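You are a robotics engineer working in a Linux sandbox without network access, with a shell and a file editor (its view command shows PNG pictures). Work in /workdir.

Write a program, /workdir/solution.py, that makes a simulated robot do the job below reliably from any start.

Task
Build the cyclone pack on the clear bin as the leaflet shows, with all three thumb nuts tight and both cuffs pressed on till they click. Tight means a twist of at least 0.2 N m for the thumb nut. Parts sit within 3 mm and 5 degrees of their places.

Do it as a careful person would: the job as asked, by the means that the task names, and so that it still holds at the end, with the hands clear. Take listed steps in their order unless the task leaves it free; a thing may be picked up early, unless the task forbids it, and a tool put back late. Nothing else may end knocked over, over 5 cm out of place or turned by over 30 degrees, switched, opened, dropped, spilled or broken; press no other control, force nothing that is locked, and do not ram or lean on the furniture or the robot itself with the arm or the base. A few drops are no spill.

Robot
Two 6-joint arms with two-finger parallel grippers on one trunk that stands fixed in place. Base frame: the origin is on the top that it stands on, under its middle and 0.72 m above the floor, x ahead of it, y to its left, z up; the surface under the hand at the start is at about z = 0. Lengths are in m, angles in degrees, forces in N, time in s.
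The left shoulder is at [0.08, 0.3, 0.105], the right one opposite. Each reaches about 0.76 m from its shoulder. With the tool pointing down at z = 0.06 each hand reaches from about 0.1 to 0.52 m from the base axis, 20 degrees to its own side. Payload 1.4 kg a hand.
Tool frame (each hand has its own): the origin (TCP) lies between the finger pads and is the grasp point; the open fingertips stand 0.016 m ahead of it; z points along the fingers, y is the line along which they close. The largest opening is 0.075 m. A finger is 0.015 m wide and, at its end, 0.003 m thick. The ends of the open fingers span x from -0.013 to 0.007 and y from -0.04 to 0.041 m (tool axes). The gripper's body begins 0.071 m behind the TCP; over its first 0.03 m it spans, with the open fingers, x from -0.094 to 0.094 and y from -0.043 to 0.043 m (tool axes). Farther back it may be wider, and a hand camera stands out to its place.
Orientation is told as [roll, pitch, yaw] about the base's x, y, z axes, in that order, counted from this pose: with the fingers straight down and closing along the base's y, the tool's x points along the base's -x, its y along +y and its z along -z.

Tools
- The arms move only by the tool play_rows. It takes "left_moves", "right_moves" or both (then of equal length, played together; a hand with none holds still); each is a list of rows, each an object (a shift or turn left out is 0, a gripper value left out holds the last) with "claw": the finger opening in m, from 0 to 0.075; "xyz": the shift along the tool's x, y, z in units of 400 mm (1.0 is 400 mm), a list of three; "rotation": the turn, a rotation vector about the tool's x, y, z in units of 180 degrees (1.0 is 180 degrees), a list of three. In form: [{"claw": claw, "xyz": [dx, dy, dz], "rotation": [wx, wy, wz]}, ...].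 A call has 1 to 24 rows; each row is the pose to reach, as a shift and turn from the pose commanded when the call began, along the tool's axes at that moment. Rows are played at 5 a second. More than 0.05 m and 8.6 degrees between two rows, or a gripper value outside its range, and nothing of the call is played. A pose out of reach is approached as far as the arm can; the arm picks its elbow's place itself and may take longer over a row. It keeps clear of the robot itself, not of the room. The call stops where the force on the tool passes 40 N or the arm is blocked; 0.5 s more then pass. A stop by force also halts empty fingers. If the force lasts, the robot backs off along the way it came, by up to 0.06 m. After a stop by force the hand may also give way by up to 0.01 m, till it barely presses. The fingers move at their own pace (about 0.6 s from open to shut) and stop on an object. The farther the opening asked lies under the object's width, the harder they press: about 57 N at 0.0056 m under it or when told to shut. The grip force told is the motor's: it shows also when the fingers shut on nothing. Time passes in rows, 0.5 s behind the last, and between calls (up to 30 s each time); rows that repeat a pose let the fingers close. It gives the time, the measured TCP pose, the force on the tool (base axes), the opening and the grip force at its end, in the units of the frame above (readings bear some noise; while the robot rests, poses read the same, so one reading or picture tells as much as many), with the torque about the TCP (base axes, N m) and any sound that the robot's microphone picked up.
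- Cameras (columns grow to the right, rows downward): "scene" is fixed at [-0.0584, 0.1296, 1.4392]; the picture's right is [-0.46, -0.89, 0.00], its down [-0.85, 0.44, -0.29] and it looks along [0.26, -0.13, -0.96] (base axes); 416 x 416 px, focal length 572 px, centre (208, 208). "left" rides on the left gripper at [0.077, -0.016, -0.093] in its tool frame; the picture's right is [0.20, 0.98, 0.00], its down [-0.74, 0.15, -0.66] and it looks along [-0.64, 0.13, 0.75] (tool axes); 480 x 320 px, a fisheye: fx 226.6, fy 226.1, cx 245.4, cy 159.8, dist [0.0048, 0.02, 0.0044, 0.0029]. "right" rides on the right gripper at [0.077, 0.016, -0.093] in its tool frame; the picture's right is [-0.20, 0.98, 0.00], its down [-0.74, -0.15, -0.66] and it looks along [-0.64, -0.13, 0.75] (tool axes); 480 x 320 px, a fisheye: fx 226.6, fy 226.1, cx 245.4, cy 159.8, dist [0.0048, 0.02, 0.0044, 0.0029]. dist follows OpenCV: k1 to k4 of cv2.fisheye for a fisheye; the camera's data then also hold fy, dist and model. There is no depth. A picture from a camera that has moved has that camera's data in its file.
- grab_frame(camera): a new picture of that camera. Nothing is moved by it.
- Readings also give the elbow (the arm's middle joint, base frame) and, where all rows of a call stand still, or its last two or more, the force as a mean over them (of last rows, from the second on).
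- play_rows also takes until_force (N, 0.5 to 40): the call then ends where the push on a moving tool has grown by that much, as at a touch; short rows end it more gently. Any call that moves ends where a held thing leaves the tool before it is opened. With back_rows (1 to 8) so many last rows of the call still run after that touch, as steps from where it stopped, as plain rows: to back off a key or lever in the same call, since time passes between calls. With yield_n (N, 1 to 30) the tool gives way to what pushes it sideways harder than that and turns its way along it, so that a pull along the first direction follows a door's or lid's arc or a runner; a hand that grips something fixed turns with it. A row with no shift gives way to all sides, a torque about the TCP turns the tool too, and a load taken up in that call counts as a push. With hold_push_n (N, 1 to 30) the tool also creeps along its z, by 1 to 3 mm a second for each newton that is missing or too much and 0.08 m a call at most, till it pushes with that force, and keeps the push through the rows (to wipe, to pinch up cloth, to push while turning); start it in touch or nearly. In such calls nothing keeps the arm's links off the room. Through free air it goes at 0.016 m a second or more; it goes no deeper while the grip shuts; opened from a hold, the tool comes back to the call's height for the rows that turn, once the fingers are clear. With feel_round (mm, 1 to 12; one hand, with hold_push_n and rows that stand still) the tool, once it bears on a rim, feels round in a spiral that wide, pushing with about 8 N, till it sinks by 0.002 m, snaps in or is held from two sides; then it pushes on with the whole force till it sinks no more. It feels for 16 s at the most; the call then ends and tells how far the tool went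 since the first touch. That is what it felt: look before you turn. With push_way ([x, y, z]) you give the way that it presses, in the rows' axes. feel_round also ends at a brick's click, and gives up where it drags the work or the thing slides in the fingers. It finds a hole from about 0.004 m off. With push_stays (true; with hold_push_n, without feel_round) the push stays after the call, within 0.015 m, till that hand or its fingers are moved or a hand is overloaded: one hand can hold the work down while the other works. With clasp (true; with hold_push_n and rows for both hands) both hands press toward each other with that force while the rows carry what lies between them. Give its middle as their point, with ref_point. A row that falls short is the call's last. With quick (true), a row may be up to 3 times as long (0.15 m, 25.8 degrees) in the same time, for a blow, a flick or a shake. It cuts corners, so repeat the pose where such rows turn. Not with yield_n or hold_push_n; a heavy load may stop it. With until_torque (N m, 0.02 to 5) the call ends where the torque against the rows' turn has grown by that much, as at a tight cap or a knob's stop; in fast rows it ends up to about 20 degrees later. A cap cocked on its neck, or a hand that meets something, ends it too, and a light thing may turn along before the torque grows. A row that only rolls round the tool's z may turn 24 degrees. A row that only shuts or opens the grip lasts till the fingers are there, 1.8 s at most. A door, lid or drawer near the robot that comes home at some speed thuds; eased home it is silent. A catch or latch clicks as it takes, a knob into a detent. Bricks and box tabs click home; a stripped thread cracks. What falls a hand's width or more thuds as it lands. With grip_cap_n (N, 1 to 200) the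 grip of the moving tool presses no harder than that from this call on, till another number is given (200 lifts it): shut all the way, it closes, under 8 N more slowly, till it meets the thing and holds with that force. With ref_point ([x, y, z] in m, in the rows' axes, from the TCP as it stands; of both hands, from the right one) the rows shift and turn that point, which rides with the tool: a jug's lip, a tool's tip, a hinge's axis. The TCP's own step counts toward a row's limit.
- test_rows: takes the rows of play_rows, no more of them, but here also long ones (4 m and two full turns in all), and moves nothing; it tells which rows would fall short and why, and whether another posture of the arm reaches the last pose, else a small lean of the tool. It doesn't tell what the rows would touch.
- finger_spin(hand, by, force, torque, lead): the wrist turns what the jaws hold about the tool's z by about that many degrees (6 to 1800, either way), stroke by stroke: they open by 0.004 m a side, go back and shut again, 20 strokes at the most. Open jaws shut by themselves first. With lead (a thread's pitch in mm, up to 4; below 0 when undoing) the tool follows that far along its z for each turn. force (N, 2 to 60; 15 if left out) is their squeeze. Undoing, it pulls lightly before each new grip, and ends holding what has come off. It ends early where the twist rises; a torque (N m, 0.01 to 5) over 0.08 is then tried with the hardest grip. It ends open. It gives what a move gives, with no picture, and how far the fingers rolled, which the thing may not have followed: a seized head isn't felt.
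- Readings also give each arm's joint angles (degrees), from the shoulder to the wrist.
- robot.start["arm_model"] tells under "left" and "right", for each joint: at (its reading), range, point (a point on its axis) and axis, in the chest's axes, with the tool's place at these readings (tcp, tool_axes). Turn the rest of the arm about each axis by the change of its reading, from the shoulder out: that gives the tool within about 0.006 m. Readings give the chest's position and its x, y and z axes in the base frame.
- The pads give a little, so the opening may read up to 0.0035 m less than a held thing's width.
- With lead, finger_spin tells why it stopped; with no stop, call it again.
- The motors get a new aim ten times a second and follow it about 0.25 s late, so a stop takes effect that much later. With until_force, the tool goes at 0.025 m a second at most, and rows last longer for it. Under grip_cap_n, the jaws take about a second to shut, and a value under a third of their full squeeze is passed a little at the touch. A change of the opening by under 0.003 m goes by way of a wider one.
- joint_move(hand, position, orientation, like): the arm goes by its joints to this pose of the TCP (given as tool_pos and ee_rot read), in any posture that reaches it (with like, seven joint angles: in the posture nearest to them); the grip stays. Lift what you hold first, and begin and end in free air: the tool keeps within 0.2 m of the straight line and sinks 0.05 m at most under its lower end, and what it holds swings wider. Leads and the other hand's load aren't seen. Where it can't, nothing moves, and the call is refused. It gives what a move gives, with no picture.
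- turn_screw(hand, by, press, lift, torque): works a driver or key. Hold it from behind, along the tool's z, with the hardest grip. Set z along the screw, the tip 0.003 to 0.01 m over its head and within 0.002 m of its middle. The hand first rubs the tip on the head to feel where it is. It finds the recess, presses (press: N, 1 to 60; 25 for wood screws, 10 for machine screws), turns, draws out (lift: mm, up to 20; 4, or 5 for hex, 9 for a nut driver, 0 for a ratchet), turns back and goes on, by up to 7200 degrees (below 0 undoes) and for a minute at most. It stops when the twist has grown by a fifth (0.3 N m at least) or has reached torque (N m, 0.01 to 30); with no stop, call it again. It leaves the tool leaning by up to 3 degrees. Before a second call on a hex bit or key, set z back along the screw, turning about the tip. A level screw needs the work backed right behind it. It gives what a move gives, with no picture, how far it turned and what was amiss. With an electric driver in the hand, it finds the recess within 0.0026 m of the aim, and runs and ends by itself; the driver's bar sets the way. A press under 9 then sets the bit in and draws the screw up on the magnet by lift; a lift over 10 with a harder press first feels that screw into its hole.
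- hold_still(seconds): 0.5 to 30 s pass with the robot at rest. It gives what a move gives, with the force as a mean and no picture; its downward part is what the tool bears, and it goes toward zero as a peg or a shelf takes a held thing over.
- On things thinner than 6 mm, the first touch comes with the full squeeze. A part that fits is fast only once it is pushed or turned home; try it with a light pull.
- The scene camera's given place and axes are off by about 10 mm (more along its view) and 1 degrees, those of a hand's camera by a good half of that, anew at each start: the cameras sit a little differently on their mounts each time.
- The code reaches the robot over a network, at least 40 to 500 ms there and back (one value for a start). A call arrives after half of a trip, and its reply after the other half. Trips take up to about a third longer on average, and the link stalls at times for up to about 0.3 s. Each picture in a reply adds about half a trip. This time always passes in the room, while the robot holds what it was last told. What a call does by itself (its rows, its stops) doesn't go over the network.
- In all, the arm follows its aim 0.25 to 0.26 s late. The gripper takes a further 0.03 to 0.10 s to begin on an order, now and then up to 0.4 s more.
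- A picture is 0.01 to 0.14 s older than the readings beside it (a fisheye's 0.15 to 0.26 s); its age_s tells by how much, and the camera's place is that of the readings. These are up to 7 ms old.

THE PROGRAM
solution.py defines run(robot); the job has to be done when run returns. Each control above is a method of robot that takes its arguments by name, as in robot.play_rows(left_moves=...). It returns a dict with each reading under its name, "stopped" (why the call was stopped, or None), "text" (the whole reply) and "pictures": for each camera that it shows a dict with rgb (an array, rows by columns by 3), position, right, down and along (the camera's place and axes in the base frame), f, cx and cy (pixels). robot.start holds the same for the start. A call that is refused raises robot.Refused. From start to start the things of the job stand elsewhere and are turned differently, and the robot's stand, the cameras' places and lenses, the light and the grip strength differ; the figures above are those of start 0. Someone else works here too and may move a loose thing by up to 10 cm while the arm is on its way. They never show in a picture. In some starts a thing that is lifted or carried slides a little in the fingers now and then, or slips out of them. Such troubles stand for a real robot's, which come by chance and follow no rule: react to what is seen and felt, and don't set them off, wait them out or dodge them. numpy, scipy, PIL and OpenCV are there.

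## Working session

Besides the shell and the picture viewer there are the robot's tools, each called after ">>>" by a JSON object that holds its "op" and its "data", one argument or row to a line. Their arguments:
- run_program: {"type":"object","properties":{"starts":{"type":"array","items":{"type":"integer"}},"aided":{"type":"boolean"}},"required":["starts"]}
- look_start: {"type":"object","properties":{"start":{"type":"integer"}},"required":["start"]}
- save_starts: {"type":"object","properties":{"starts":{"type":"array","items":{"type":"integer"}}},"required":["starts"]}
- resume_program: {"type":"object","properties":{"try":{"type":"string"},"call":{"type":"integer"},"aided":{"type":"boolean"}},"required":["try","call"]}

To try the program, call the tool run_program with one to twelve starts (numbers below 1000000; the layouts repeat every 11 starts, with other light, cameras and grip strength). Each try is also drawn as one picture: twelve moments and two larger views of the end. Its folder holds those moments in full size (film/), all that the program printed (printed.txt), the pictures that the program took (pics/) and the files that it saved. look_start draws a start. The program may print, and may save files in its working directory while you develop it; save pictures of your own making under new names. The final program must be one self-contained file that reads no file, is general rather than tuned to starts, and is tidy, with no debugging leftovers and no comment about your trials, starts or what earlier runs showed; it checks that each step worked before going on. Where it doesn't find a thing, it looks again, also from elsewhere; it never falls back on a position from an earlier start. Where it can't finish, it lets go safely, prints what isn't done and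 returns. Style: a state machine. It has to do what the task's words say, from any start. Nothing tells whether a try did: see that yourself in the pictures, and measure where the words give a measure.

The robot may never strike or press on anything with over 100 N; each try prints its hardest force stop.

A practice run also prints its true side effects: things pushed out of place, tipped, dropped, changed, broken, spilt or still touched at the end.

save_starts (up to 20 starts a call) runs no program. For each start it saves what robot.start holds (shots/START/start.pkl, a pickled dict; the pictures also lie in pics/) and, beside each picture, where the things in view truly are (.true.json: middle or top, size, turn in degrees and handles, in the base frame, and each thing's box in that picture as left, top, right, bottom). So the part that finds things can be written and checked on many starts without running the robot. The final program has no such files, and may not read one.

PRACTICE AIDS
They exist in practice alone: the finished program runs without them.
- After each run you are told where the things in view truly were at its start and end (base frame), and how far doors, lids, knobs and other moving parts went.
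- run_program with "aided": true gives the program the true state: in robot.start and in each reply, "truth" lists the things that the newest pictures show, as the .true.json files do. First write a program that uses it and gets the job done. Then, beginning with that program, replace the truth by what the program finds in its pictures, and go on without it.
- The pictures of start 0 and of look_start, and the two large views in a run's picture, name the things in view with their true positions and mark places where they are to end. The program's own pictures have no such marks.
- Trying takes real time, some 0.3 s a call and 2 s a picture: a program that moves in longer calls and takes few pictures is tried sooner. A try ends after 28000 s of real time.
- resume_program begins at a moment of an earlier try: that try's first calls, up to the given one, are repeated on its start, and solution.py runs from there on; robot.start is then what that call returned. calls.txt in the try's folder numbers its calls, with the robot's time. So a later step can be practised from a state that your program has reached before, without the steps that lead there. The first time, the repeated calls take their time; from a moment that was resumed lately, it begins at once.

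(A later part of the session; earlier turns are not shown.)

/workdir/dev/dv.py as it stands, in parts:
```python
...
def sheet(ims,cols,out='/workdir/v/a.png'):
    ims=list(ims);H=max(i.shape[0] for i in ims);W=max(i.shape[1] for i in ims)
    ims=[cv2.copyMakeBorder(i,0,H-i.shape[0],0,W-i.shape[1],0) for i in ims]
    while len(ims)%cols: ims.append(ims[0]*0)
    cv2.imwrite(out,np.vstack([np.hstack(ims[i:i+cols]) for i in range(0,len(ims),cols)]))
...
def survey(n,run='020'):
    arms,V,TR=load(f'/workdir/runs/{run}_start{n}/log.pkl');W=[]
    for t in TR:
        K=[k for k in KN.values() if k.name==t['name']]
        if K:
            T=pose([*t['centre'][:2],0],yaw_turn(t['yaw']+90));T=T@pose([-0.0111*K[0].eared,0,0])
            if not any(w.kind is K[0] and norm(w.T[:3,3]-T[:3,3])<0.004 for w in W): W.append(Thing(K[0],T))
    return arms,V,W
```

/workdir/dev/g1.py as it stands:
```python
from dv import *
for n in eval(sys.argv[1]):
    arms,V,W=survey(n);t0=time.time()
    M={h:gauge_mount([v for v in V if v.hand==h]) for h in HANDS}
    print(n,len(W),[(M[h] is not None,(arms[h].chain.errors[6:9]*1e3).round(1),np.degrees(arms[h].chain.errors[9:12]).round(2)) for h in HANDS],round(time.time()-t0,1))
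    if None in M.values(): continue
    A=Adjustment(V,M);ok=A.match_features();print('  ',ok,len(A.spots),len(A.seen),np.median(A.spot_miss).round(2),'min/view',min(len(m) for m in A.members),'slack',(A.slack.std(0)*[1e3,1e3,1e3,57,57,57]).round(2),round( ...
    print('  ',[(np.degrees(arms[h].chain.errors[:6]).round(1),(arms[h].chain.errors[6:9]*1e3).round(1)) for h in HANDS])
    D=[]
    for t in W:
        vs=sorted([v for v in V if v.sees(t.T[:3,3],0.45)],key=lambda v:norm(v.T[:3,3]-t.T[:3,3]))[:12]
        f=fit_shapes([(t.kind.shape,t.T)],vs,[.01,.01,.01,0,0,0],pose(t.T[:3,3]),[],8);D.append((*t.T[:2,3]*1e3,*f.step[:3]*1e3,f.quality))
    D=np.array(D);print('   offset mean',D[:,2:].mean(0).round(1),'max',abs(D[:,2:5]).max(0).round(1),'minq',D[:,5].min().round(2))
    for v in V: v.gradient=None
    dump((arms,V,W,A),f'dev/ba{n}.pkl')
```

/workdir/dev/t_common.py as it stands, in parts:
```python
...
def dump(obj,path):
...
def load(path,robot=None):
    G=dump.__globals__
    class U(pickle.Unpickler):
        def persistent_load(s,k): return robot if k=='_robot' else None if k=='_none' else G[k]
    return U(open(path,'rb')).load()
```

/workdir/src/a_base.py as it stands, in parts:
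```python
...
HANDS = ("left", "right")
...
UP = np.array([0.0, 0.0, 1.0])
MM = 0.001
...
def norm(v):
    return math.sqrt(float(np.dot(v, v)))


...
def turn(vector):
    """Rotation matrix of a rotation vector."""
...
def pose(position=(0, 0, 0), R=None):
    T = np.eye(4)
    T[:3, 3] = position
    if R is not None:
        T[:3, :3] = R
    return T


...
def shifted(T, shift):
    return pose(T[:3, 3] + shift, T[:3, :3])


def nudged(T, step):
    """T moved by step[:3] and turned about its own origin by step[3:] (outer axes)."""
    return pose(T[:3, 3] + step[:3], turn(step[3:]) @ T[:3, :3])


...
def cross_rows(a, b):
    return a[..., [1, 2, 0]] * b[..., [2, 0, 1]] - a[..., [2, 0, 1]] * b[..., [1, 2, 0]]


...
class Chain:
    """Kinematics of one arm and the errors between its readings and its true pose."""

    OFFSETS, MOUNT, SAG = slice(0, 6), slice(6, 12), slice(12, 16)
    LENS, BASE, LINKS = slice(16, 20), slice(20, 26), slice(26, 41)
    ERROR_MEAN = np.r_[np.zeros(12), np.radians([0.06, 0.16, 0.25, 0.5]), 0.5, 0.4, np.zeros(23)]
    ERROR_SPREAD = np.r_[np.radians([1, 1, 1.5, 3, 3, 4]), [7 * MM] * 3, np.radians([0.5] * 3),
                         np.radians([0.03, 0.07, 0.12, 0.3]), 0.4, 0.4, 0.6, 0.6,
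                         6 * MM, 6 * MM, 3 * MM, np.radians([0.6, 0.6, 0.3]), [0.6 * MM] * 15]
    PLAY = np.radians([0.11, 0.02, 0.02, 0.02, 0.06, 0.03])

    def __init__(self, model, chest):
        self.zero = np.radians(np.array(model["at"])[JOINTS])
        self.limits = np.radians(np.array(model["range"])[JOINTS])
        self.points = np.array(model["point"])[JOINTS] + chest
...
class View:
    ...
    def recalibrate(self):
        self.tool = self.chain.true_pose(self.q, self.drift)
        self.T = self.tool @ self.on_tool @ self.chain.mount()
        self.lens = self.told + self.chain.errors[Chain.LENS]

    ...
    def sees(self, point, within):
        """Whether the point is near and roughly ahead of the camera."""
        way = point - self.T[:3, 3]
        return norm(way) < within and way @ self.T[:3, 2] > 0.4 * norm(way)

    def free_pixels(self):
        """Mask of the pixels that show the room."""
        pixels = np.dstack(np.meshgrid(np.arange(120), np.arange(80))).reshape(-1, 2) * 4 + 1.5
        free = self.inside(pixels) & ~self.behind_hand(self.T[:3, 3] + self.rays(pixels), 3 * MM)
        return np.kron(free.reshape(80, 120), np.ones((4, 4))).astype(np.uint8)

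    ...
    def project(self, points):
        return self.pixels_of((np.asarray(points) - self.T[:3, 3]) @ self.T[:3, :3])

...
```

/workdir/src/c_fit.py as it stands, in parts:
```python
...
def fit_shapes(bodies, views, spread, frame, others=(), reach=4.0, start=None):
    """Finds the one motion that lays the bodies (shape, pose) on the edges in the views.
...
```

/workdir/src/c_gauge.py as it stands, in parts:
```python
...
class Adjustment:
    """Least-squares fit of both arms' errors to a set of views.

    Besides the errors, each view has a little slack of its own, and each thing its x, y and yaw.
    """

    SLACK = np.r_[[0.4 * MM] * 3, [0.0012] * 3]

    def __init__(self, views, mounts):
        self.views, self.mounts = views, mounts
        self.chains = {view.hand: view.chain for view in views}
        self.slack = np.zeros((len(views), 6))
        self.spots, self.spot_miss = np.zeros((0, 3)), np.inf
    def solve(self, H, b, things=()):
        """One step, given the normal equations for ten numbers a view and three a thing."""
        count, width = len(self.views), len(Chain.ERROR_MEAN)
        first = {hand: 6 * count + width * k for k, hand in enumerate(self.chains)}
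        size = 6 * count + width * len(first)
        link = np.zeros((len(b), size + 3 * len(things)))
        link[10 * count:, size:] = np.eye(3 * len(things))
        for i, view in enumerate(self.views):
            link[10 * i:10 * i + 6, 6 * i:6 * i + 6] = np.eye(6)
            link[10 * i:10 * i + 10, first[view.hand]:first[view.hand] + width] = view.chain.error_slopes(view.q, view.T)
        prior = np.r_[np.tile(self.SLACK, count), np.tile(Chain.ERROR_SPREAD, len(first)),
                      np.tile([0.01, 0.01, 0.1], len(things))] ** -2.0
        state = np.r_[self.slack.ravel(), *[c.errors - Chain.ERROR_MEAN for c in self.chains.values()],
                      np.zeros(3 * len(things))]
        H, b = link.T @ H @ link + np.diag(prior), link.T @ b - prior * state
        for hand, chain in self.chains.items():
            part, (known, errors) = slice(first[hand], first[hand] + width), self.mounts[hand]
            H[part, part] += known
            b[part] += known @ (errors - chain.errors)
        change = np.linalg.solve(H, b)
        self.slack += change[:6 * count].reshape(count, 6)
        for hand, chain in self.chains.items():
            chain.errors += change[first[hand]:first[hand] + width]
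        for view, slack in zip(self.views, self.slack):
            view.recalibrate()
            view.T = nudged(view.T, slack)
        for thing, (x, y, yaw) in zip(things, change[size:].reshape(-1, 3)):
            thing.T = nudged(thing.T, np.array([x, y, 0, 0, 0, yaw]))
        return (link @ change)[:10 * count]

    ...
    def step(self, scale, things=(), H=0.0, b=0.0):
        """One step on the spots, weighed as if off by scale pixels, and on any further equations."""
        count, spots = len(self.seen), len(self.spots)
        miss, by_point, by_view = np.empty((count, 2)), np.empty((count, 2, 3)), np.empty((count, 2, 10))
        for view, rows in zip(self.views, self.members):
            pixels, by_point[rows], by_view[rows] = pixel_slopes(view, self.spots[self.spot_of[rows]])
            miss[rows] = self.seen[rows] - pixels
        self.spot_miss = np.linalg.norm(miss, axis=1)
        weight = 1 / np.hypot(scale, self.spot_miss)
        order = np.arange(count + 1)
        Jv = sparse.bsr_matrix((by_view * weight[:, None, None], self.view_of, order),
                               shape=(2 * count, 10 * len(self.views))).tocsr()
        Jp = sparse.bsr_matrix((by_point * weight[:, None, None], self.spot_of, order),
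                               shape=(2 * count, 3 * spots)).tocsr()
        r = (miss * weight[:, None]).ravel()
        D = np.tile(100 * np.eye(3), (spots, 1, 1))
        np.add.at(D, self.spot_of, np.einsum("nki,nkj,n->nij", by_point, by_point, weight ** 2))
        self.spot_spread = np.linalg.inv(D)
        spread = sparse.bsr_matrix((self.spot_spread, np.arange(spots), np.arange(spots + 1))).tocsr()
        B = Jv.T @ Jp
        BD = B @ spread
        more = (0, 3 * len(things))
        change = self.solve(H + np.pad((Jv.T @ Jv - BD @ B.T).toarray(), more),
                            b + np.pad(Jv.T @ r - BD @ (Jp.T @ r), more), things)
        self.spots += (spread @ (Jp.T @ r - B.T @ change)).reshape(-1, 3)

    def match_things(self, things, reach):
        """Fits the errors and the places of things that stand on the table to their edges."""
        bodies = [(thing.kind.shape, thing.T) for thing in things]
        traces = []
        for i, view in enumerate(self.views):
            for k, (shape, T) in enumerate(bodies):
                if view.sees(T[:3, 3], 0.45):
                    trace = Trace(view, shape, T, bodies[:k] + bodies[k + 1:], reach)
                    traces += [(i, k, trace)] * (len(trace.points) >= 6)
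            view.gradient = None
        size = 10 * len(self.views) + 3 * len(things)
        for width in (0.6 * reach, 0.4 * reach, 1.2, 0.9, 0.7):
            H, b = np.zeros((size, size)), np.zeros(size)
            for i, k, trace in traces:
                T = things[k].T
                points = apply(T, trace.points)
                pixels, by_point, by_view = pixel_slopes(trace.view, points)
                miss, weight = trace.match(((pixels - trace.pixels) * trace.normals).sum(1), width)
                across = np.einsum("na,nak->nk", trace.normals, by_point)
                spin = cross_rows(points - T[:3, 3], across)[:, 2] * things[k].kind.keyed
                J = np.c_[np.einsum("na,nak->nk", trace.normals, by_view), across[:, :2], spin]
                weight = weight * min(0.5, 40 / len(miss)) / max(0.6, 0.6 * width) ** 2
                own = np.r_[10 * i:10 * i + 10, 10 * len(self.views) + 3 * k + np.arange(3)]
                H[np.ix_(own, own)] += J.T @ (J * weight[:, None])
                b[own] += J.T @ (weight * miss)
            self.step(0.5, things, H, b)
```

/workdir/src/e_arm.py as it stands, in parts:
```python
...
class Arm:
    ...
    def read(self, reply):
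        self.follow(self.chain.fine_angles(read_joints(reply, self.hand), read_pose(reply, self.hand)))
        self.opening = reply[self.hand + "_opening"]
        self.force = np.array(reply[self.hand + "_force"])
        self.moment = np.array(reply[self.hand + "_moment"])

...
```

View /workdir/v/a.png

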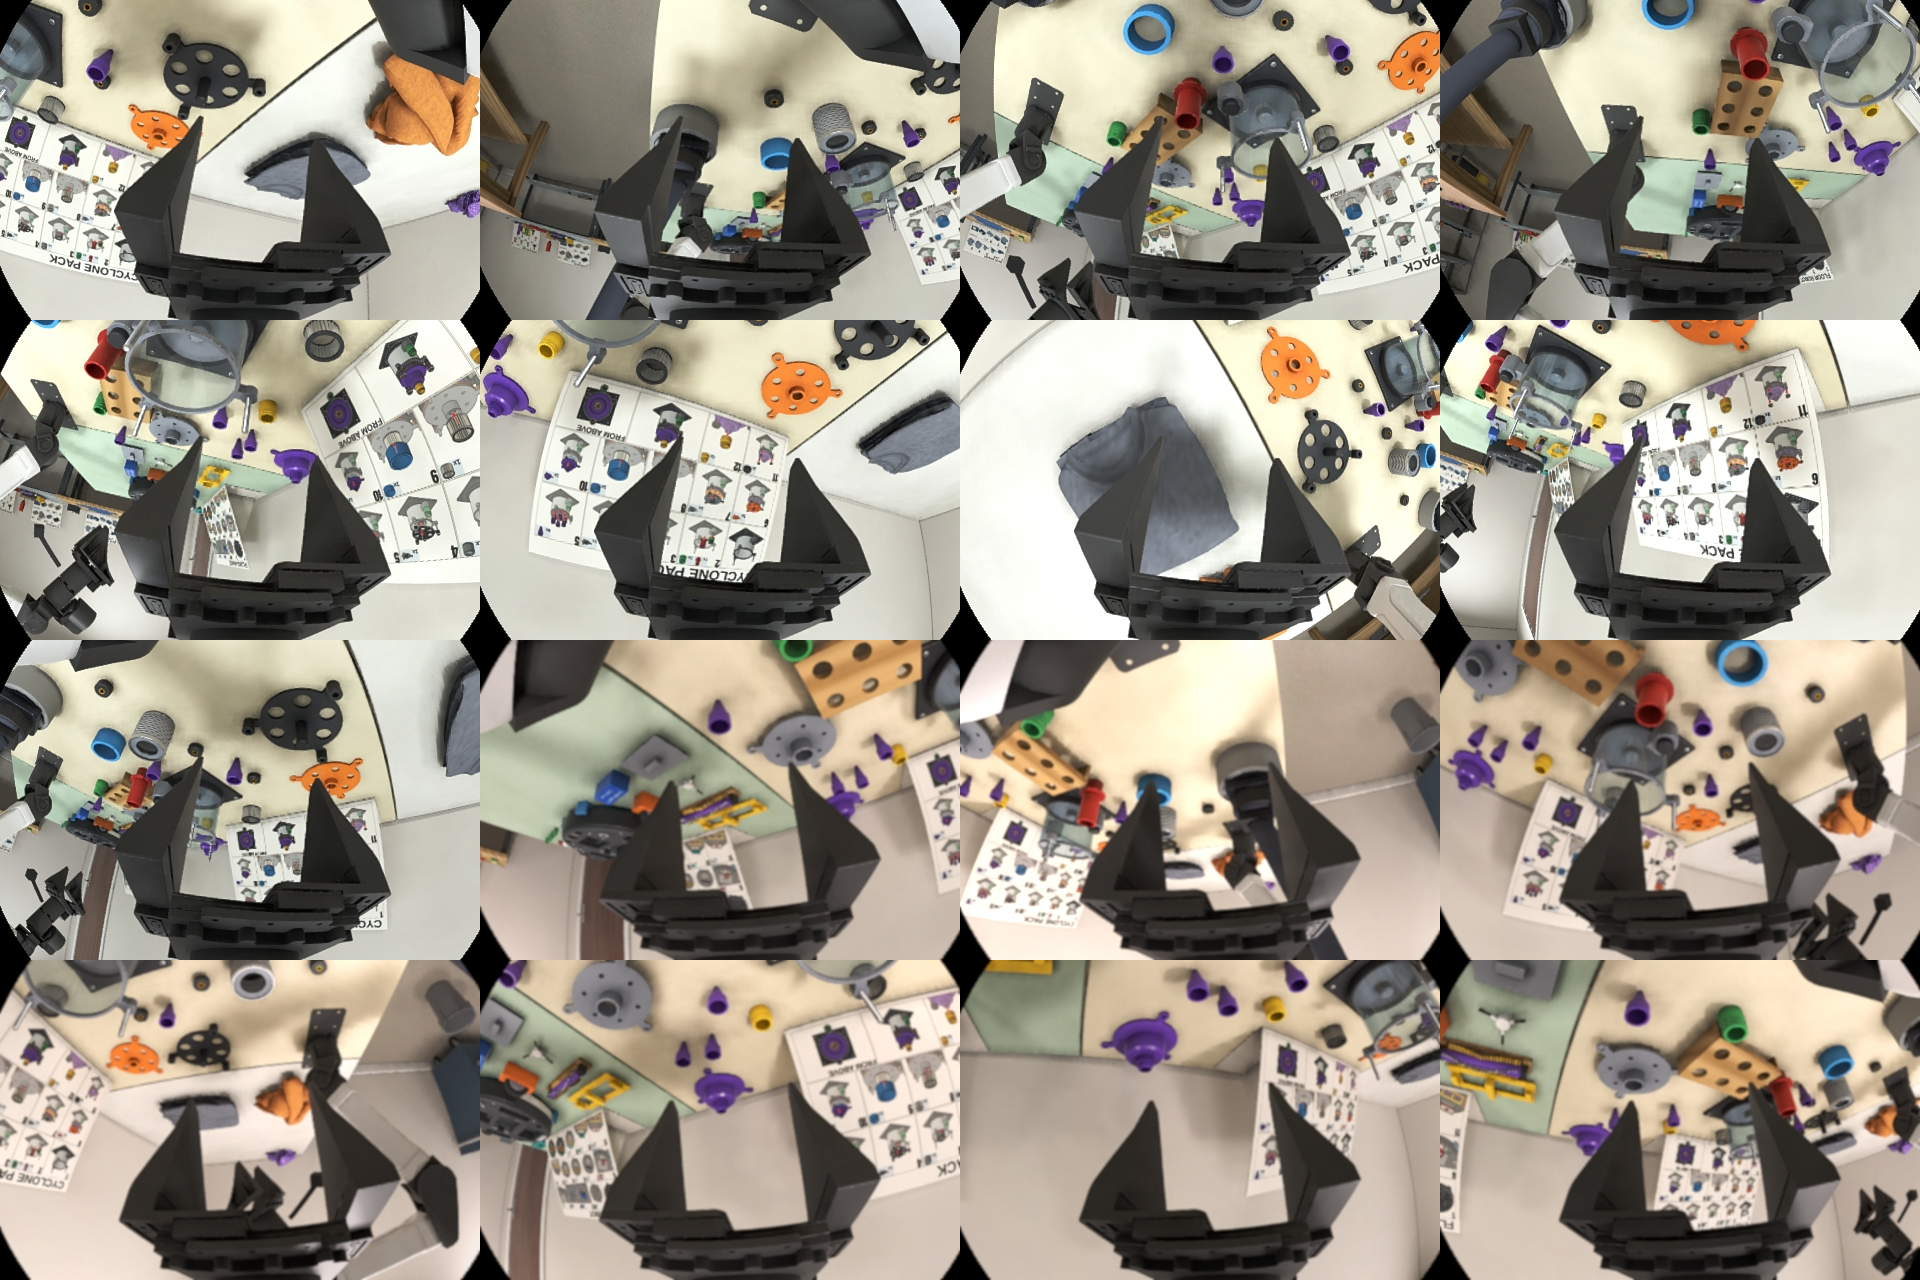

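```bash
cd /workdir; python3 - <<'EOF'
s=open('src/c_gauge.py').read()
s=s.replace('''    Besides the errors, each view has a little slack of its own, and each thing its x, y and yaw.
''','''    Besides the errors, each view has a little slack of its own, and each thing its place and yaw.
''')
s=s.replace('''ten numbers a view and three a thing''','''ten numbers a view and four a thing''')
s=s.replace('''size + 3 * len(things)))
        link[10 * count:, size:] = np.eye(3 * len(things))''','''size + 4 * len(things)))
        link[10 * count:, size:] = np.eye(4 * len(things))''')
s=s.replace("np.tile([0.01, 0.01, 0.1], len(things))] ** -2.0","np.tile([0.02, 0.02, 0.3 * MM, 0.1], len(things))] ** -2.0")
s=s.replace("                      np.zeros(3 * len(things))]","                      *[(0, 0, thing.T[2, 3], 0) for thing in things]]")
s=s.replace('''        for thing, (x, y, yaw) in zip(things, change[size:].reshape(-1, 3)):
            thing.T = nudged(thing.T, np.array([x, y, 0, 0, 0, yaw]))''','''        for thing, step in zip(things, change[size:].reshape(-1, 4)):
            thing.T = nudged(thing.T, np.insert(step, 3, [0, 0]))''')
s=s.replace("more = (0, 3 * len(things))","more = (0, 4 * len(things))")
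s=s.replace("size = 10 * len(self.views) + 3 * len(things)","size = 10 * len(self.views) + 4 * len(things)")
s=s.replace("across[:, :2], spin]","across, spin]")
s=s.replace("10 * len(self.views) + 3 * k + np.arange(3)]","10 * len(self.views) + 4 * k + np.arange(4)]")
open('src/c_gauge.py','w').write(s)
EOF
cat > dev/g5.py <<'EOF'
from dv import *
R=[]
for n in eval(sys.argv[1]):
    arms,V,W,A=load(f'dev/ba{n}.pkl');t0=time.time();true=[t.T.copy() for t in W]
    def near(t): return sorted([v for v in V if v.sees(t.T[:3,3],0.45)],key=lambda v:norm(v.T[:3,3]-t.T[:3,3]))[:10]
    for rep in range(2):
        F=[fit_shapes([(t.kind.shape,t.T)],near(t),[.01,.01,.01,0,0,0.1*t.kind.eared],pose(t.T[:3,3]),[],10) for t in W]
        m=np.median([f.step[:3] for f in F if f.quality>0.35],0)
        for t,f in zip(W,F): t.T=f.T@t.T if rep and f.quality>0.35 else shifted(t.T,m)
    G=[t for t,f in zip(W,F) if f.quality>0.35];t1=time.time()
    A.match_things(G,4);t2=time.time()
    P=np.array([t.T[:3,3] for t in G]);Q=np.array([T[:3,3] for t,T in zip(W,true) if t in G])
    c,d=P.mean(0),Q.mean(0);a=np.arctan2(cross_rows(P-c,Q-d)[:,2].sum(),((P-c)*(Q-d))[:,:2].sum());P2=(P-c)@turn(UP*a).T
    sc=(P2*(Q-d))[:,:2].sum()/(P2**2)[:,:2].sum();E=P2-(Q-d)
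    print(n,len(G),len(W),'shift',((c-d)*1e3).round(1),'yaw',np.degrees(a).round(2),'scale',round(sc,4),'rms',(E.std(0)*1e3).round(2),'max',(abs(E).max(0)*1e3).round(2),'t',round(t2-t1,1),'miss',np.median(A.spot_miss).round(2))
    R+= [arms[h].chain.errors for h in HANDS]
    for v in V: v.gradient=None
    dump((arms,V,W,A),f'dev/bb{n}.pkl')
R=np.array(R);u=np.r_[[57.3]*6,[1e3]*3,[57.3]*3,[57.3]*4,[1]*4,[1e3]*3,[57.3]*3,[1e3]*15]
for k in(0,1): print('mean',(R[k::2].mean(0)*u).round(2));print('std ',(R[k::2].std(0)*u).round(2))
EOF
time python3 dev/g5.py "range(11)"
```

```text
0 16 16 shift [-1.1 -1.4  0. ] yaw 0.4 scale 0.9985 rms [0.31 0.43 0.17] max [0.57 1.23 0.37] t 3.0 miss 0.2
1 18 18 shift [-11.2   2.8   0. ] yaw -0.2 scale 0.9992 rms [0.29 0.36 0.22] max [0.68 0.87 0.43] t 2.5 miss 0.19
2 16 16 shift [6.1 0.7 0. ] yaw 0.19 scale 0.999 rms [0.24 0.46 0.14] max [0.49 1.09 0.31] t 2.3 miss 0.19
3 16 16 shift [8.3 6.1 0. ] yaw -0.6 scale 0.9985 rms [0.35 0.39 0.2 ] max [0.72 0.85 0.39] t 2.2 miss 0.2
4 16 16 shift [-4.9  0.7  0. ] yaw -0.12 scale 0.9984 rms [0.39 0.45 0.13] max [0.72 0.94 0.27] t 1.9 miss 0.21
5 15 16 shift [-0.2  4.7  0. ] yaw -0.41 scale 0.9992 rms [0.31 0.36 0.14] max [0.56 0.58 0.27] t 2.6 miss 0.2
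6 16 16 shift [ 6.  -1.8  0. ] yaw 0.24 scale 0.9977 rms [0.38 0.53 0.2 ] max [0.79 1.42 0.45] t 3.0 miss 0.2
7 16 16 shift [ 0.4 -1.6  0. ] yaw 0.66 scale 0.999 rms [0.16 0.42 0.17] max [0.3  0.8  0.35] t 2.7 miss 0.2
8 16 16 shift [ 6.1 -2.5  0. ] yaw 0.4 scale 0.9987 rms [0.25 0.43 0.18] max [0.43 0.75 0.37] t 2.2 miss 0.21
9 16 16 shift [-5.7  1.6  0. ] yaw 0.11 scale 0.9986 rms [0.33 0.42 0.14] max [0.63 0.75 0.34] t 3.1 miss 0.2
10 18 18 shift [-2.9 -0.9  0. ] yaw 0.25 scale 0.9985 rms [0.45 0.4  0.18] max [0.67 0.96 0.33] t 3.5 miss 0.24
mean [ 0.08  0.24 -0.61 -0.16  0.14  0.52 -2.73  0.66 -3.07 -0.15 -0.06  0.01  0.05  0.12  0.24  0.64  0.36  0.15 -0.59 -0.06 -0.51  1.4  -1.69 -0.01 -0.89 -0.01  0.24  0.06 -0.07  0.24  0.06  0.42  0.2
  0.06  0.03  0.2   0.06 -0.    0.2  -0.09  0.26]
std  [0.32 0.26 0.15 1.82 1.16 2.92 2.81 3.14 6.61 0.31 0.24 0.31 0.   0.01 0.02 0.06 0.06 0.08 0.15 0.12 2.81 1.89 1.09 0.11 0.29 0.03 0.11 0.05 0.04 0.05 0.05 0.1  0.13 0.05 0.02 0.11 0.05 0.1  0.12
 0.16 0.22]
mean [-0.08  0.11 -0.57  0.45 -0.15 -0.15 -0.42  1.16 -1.48 -0.23 -0.23 -0.01  0.05  0.12  0.28  0.64  0.38  0.27 -0.6   0.    1.24  0.44 -1.99  0.04 -0.85 -0.01  0.15  0.01 -0.08  0.15  0.01  0.24  0.27
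  0.01  0.05  0.34  0.01 -0.05  0.34  0.1   0.09]
std  [0.6  0.28 0.2  1.62 1.26 2.04 3.82 2.17 7.92 0.19 0.19 0.45 0.   0.01 0.03 0.04 0.09 0.14 0.22 0.16 2.82 1.75 1.41 0.09 0.27 0.05 0.12 0.06 0.06 0.07 0.06 0.14 0.1  0.06 0.02 0.11 0.06 0.1  0.11
 0.09 0.21]
real	1m20.082s
user	1m18.397s
sys	0m1.206s
```

```bash
cd /workdir; python3 - <<'EOF'
s=open('src/a_base.py').read()
a=s.index('    ERROR_MEAN =');b=s.index('    ERROR_SPREAD')
s=s[:a]+'''    ERROR_MEAN = np.r_[np.radians([0, 0.2, -0.6, 0, 0, 0]), np.zeros(6), np.radians([0.05, 0.12, 0.27, 0.66]),
                       0.35, 0.2, -0.6, 0, 0, 0, -2 * MM, np.radians([0, -0.9, 0]), np.zeros(15)]
'''+s[b:]
open('src/a_base.py','w').write(s)
s=open('dev/dv.py').read()
s=s.replace("W=[]\n    for t in TR:","W=[]\n    for a in arms.values(): a.chain.errors=Chain.ERROR_MEAN.copy()\n    for v in V: v.recalibrate()\n    for t in TR:")
open('dev/dv.py','w').write(s)
EOF
(python3 dev/g1.py "range(0,11,2)" | grep offset > /tmp/o1 &  python3 dev/g1.py "range(1,11,2)" | grep offset >/tmp/o2; wait); cat /tmp/o1 /tmp/o2;  python3 dev/g5.py "range(11)"
```

```text
   offset mean [-1.2 -0.9  2.   0.5] max [3.  2.6 3.6] minq 0.4
   offset mean [5.5 1.2 0.5 0.5] max [6.9 2.  1. ] minq 0.4
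   offset mean [-4.9  0.9  0.5  0.5] max [6.  1.6 0.8] minq 0.45
   offset mean [ 5.5 -1.7 -1.5  0.6] max [6.3 2.9 2. ] minq 0.48
   offset mean [ 6.2 -1.7 -0.2  0.5] max [7.9 3.6 1.2] minq 0.42
   offset mean [-3.2 -0.6 -1.1  0.5] max [4.6 2.1 2.1] minq 0.42
   offset mean [-10.1   2.4   1.6   0.4] max [12.2  4.5  3. ] minq 0.16
   offset mean [7.7 6.5 0.2 0.5] max [10.9  8.8  3.4] minq 0.14
   offset mean [-0.1  4.7  0.8  0.5] max [2.8 6.2 2.4] minq 0.25
   offset mean [-0.2 -1.6 -0.4  0.6] max [4.1 4.3 2.7] minq 0.43
   offset mean [-6.   1.9  1.1  0.5] max [6.7 2.8 1.5] minq 0.42
0 16 16 shift [-1.1 -1.4  0. ] yaw 0.38 scale 0.9985 rms [0.31 0.42 0.17] max [0.59 1.2  0.36] t 2.0 miss 0.2
1 18 18 shift [-11.2   2.8   0. ] yaw -0.21 scale 0.9992 rms [0.28 0.35 0.22] max [0.69 0.84 0.45] t 3.0 miss 0.18
2 16 16 shift [ 6.1  0.8 -0. ] yaw 0.18 scale 0.9989 rms [0.24 0.46 0.14] max [0.52 1.08 0.29] t 2.2 miss 0.19
3 16 16 shift [ 8.3  6.2 -0. ] yaw -0.63 scale 0.9984 rms [0.36 0.39 0.2 ] max [0.71 0.87 0.42] t 2.0 miss 0.2
4 16 16 shift [-4.9  0.7  0. ] yaw -0.13 scale 0.9985 rms [0.39 0.44 0.13] max [0.73 0.9  0.26] t 1.8 miss 0.2
5 15 16 shift [-0.3  4.3  0. ] yaw -0.4 scale 0.9991 rms [0.31 0.37 0.14] max [0.57 0.63 0.27] t 2.3 miss 0.2
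6 16 16 shift [ 6.  -1.9 -0. ] yaw 0.23 scale 0.9977 rms [0.39 0.53 0.2 ] max [0.82 1.4  0.47] t 1.8 miss 0.2
7 16 16 shift [ 0.4 -1.7  0. ] yaw 0.66 scale 0.999 rms [0.15 0.41 0.16] max [0.28 0.78 0.33] t 3.0 miss 0.19
8 16 16 shift [ 6.3 -2.4 -0. ] yaw 0.37 scale 0.9987 rms [0.25 0.43 0.18] max [0.43 0.76 0.36] t 3.1 miss 0.21
9 16 16 shift [-5.7  1.6  0. ] yaw 0.08 scale 0.9985 rms [0.34 0.42 0.13] max [0.63 0.73 0.33] t 2.1 miss 0.2
10 18 18 shift [-2.9 -0.9  0. ] yaw 0.23 scale 0.9984 rms [0.46 0.4  0.18] max [0.68 0.95 0.32] t 1.9 miss 0.24
mean [ 0.08  0.27 -0.6  -0.11  0.15  0.51 -2.79  0.63 -3.   -0.15 -0.08 -0.    0.04  0.1   0.25  0.68  0.31  0.07 -0.78 -0.08 -0.54  1.32 -2.04 -0.01 -0.9  -0.01  0.23  0.07 -0.    0.21  0.07  0.42  0.23
  0.07  0.01  0.21  0.07  0.07  0.21 -0.13  0.2 ]
std  [0.32 0.26 0.15 1.82 1.16 2.93 2.81 3.14 6.61 0.31 0.24 0.31 0.   0.01 0.02 0.06 0.05 0.08 0.15 0.12 2.81 1.95 1.07 0.11 0.29 0.03 0.11 0.05 0.04 0.05 0.05 0.1  0.13 0.05 0.02 0.12 0.05 0.1  0.12
 0.16 0.21]
mean [-0.07  0.12 -0.53  0.5  -0.15 -0.15 -0.46  1.13 -1.42 -0.24 -0.26 -0.01  0.05  0.1   0.29  0.69  0.34  0.21 -0.78 -0.    1.32  0.39 -2.26  0.03 -0.86 -0.01  0.16  0.01 -0.01  0.13  0.01  0.28  0.3
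  0.01  0.02  0.35  0.01 -0.02  0.35  0.06  0.03]
std  [0.59 0.28 0.19 1.62 1.26 2.04 3.82 2.17 7.91 0.19 0.19 0.45 0.   0.01 0.03 0.04 0.09 0.14 0.21 0.15 2.84 1.69 1.4  0.09 0.27 0.05 0.12 0.06 0.06 0.07 0.06 0.14 0.11 0.06 0.02 0.11 0.06 0.1  0.11
 0.1  0.2 ]
```

```bash
cd /workdir; cat > dev/g6.py <<'EOF'
from dv import *
ims=[]
def ortho(V,c,z,half=0.09,n=360):
    g=(np.arange(n)-n/2+.5)*2*half/n;P=np.dstack([c[0]-g[:,None]+0*g,c[1]-g[None,:]+0*g[:,None],np.full((n,n),z)]);S=[]
    for v in V:
        if not v.sees(np.r_[c,z],0.4): continue
        uv=v.project(P).astype(np.float32);im=cv2.remap(v.rgb,uv[...,0],uv[...,1],1).astype(np.float32);m=cv2.remap(v.free_pixels(),uv[...,0],uv[...,1],0)
        im[m==0]=np.nan;S.append(im)
    return np.nan_to_num(np.nanmean(S,0)).astype(np.uint8)[:,:,::-1].copy()
for n in (0,4,7):
    arms,V,W,A=load(f'dev/bb{n}.pkl')
    for z in (0,0.02,0.03,0.035,0.04):
        ims.append(ortho(V,[0.283,-0.15],z));cv2.putText(ims[-1],f'{n} {z}',(3,14),0,0.5,(0,0,0),1)
sheet(ims,5)
EOF
python3 dev/g6.py 2>&1 | tail -1
```

```text
(no output)
```

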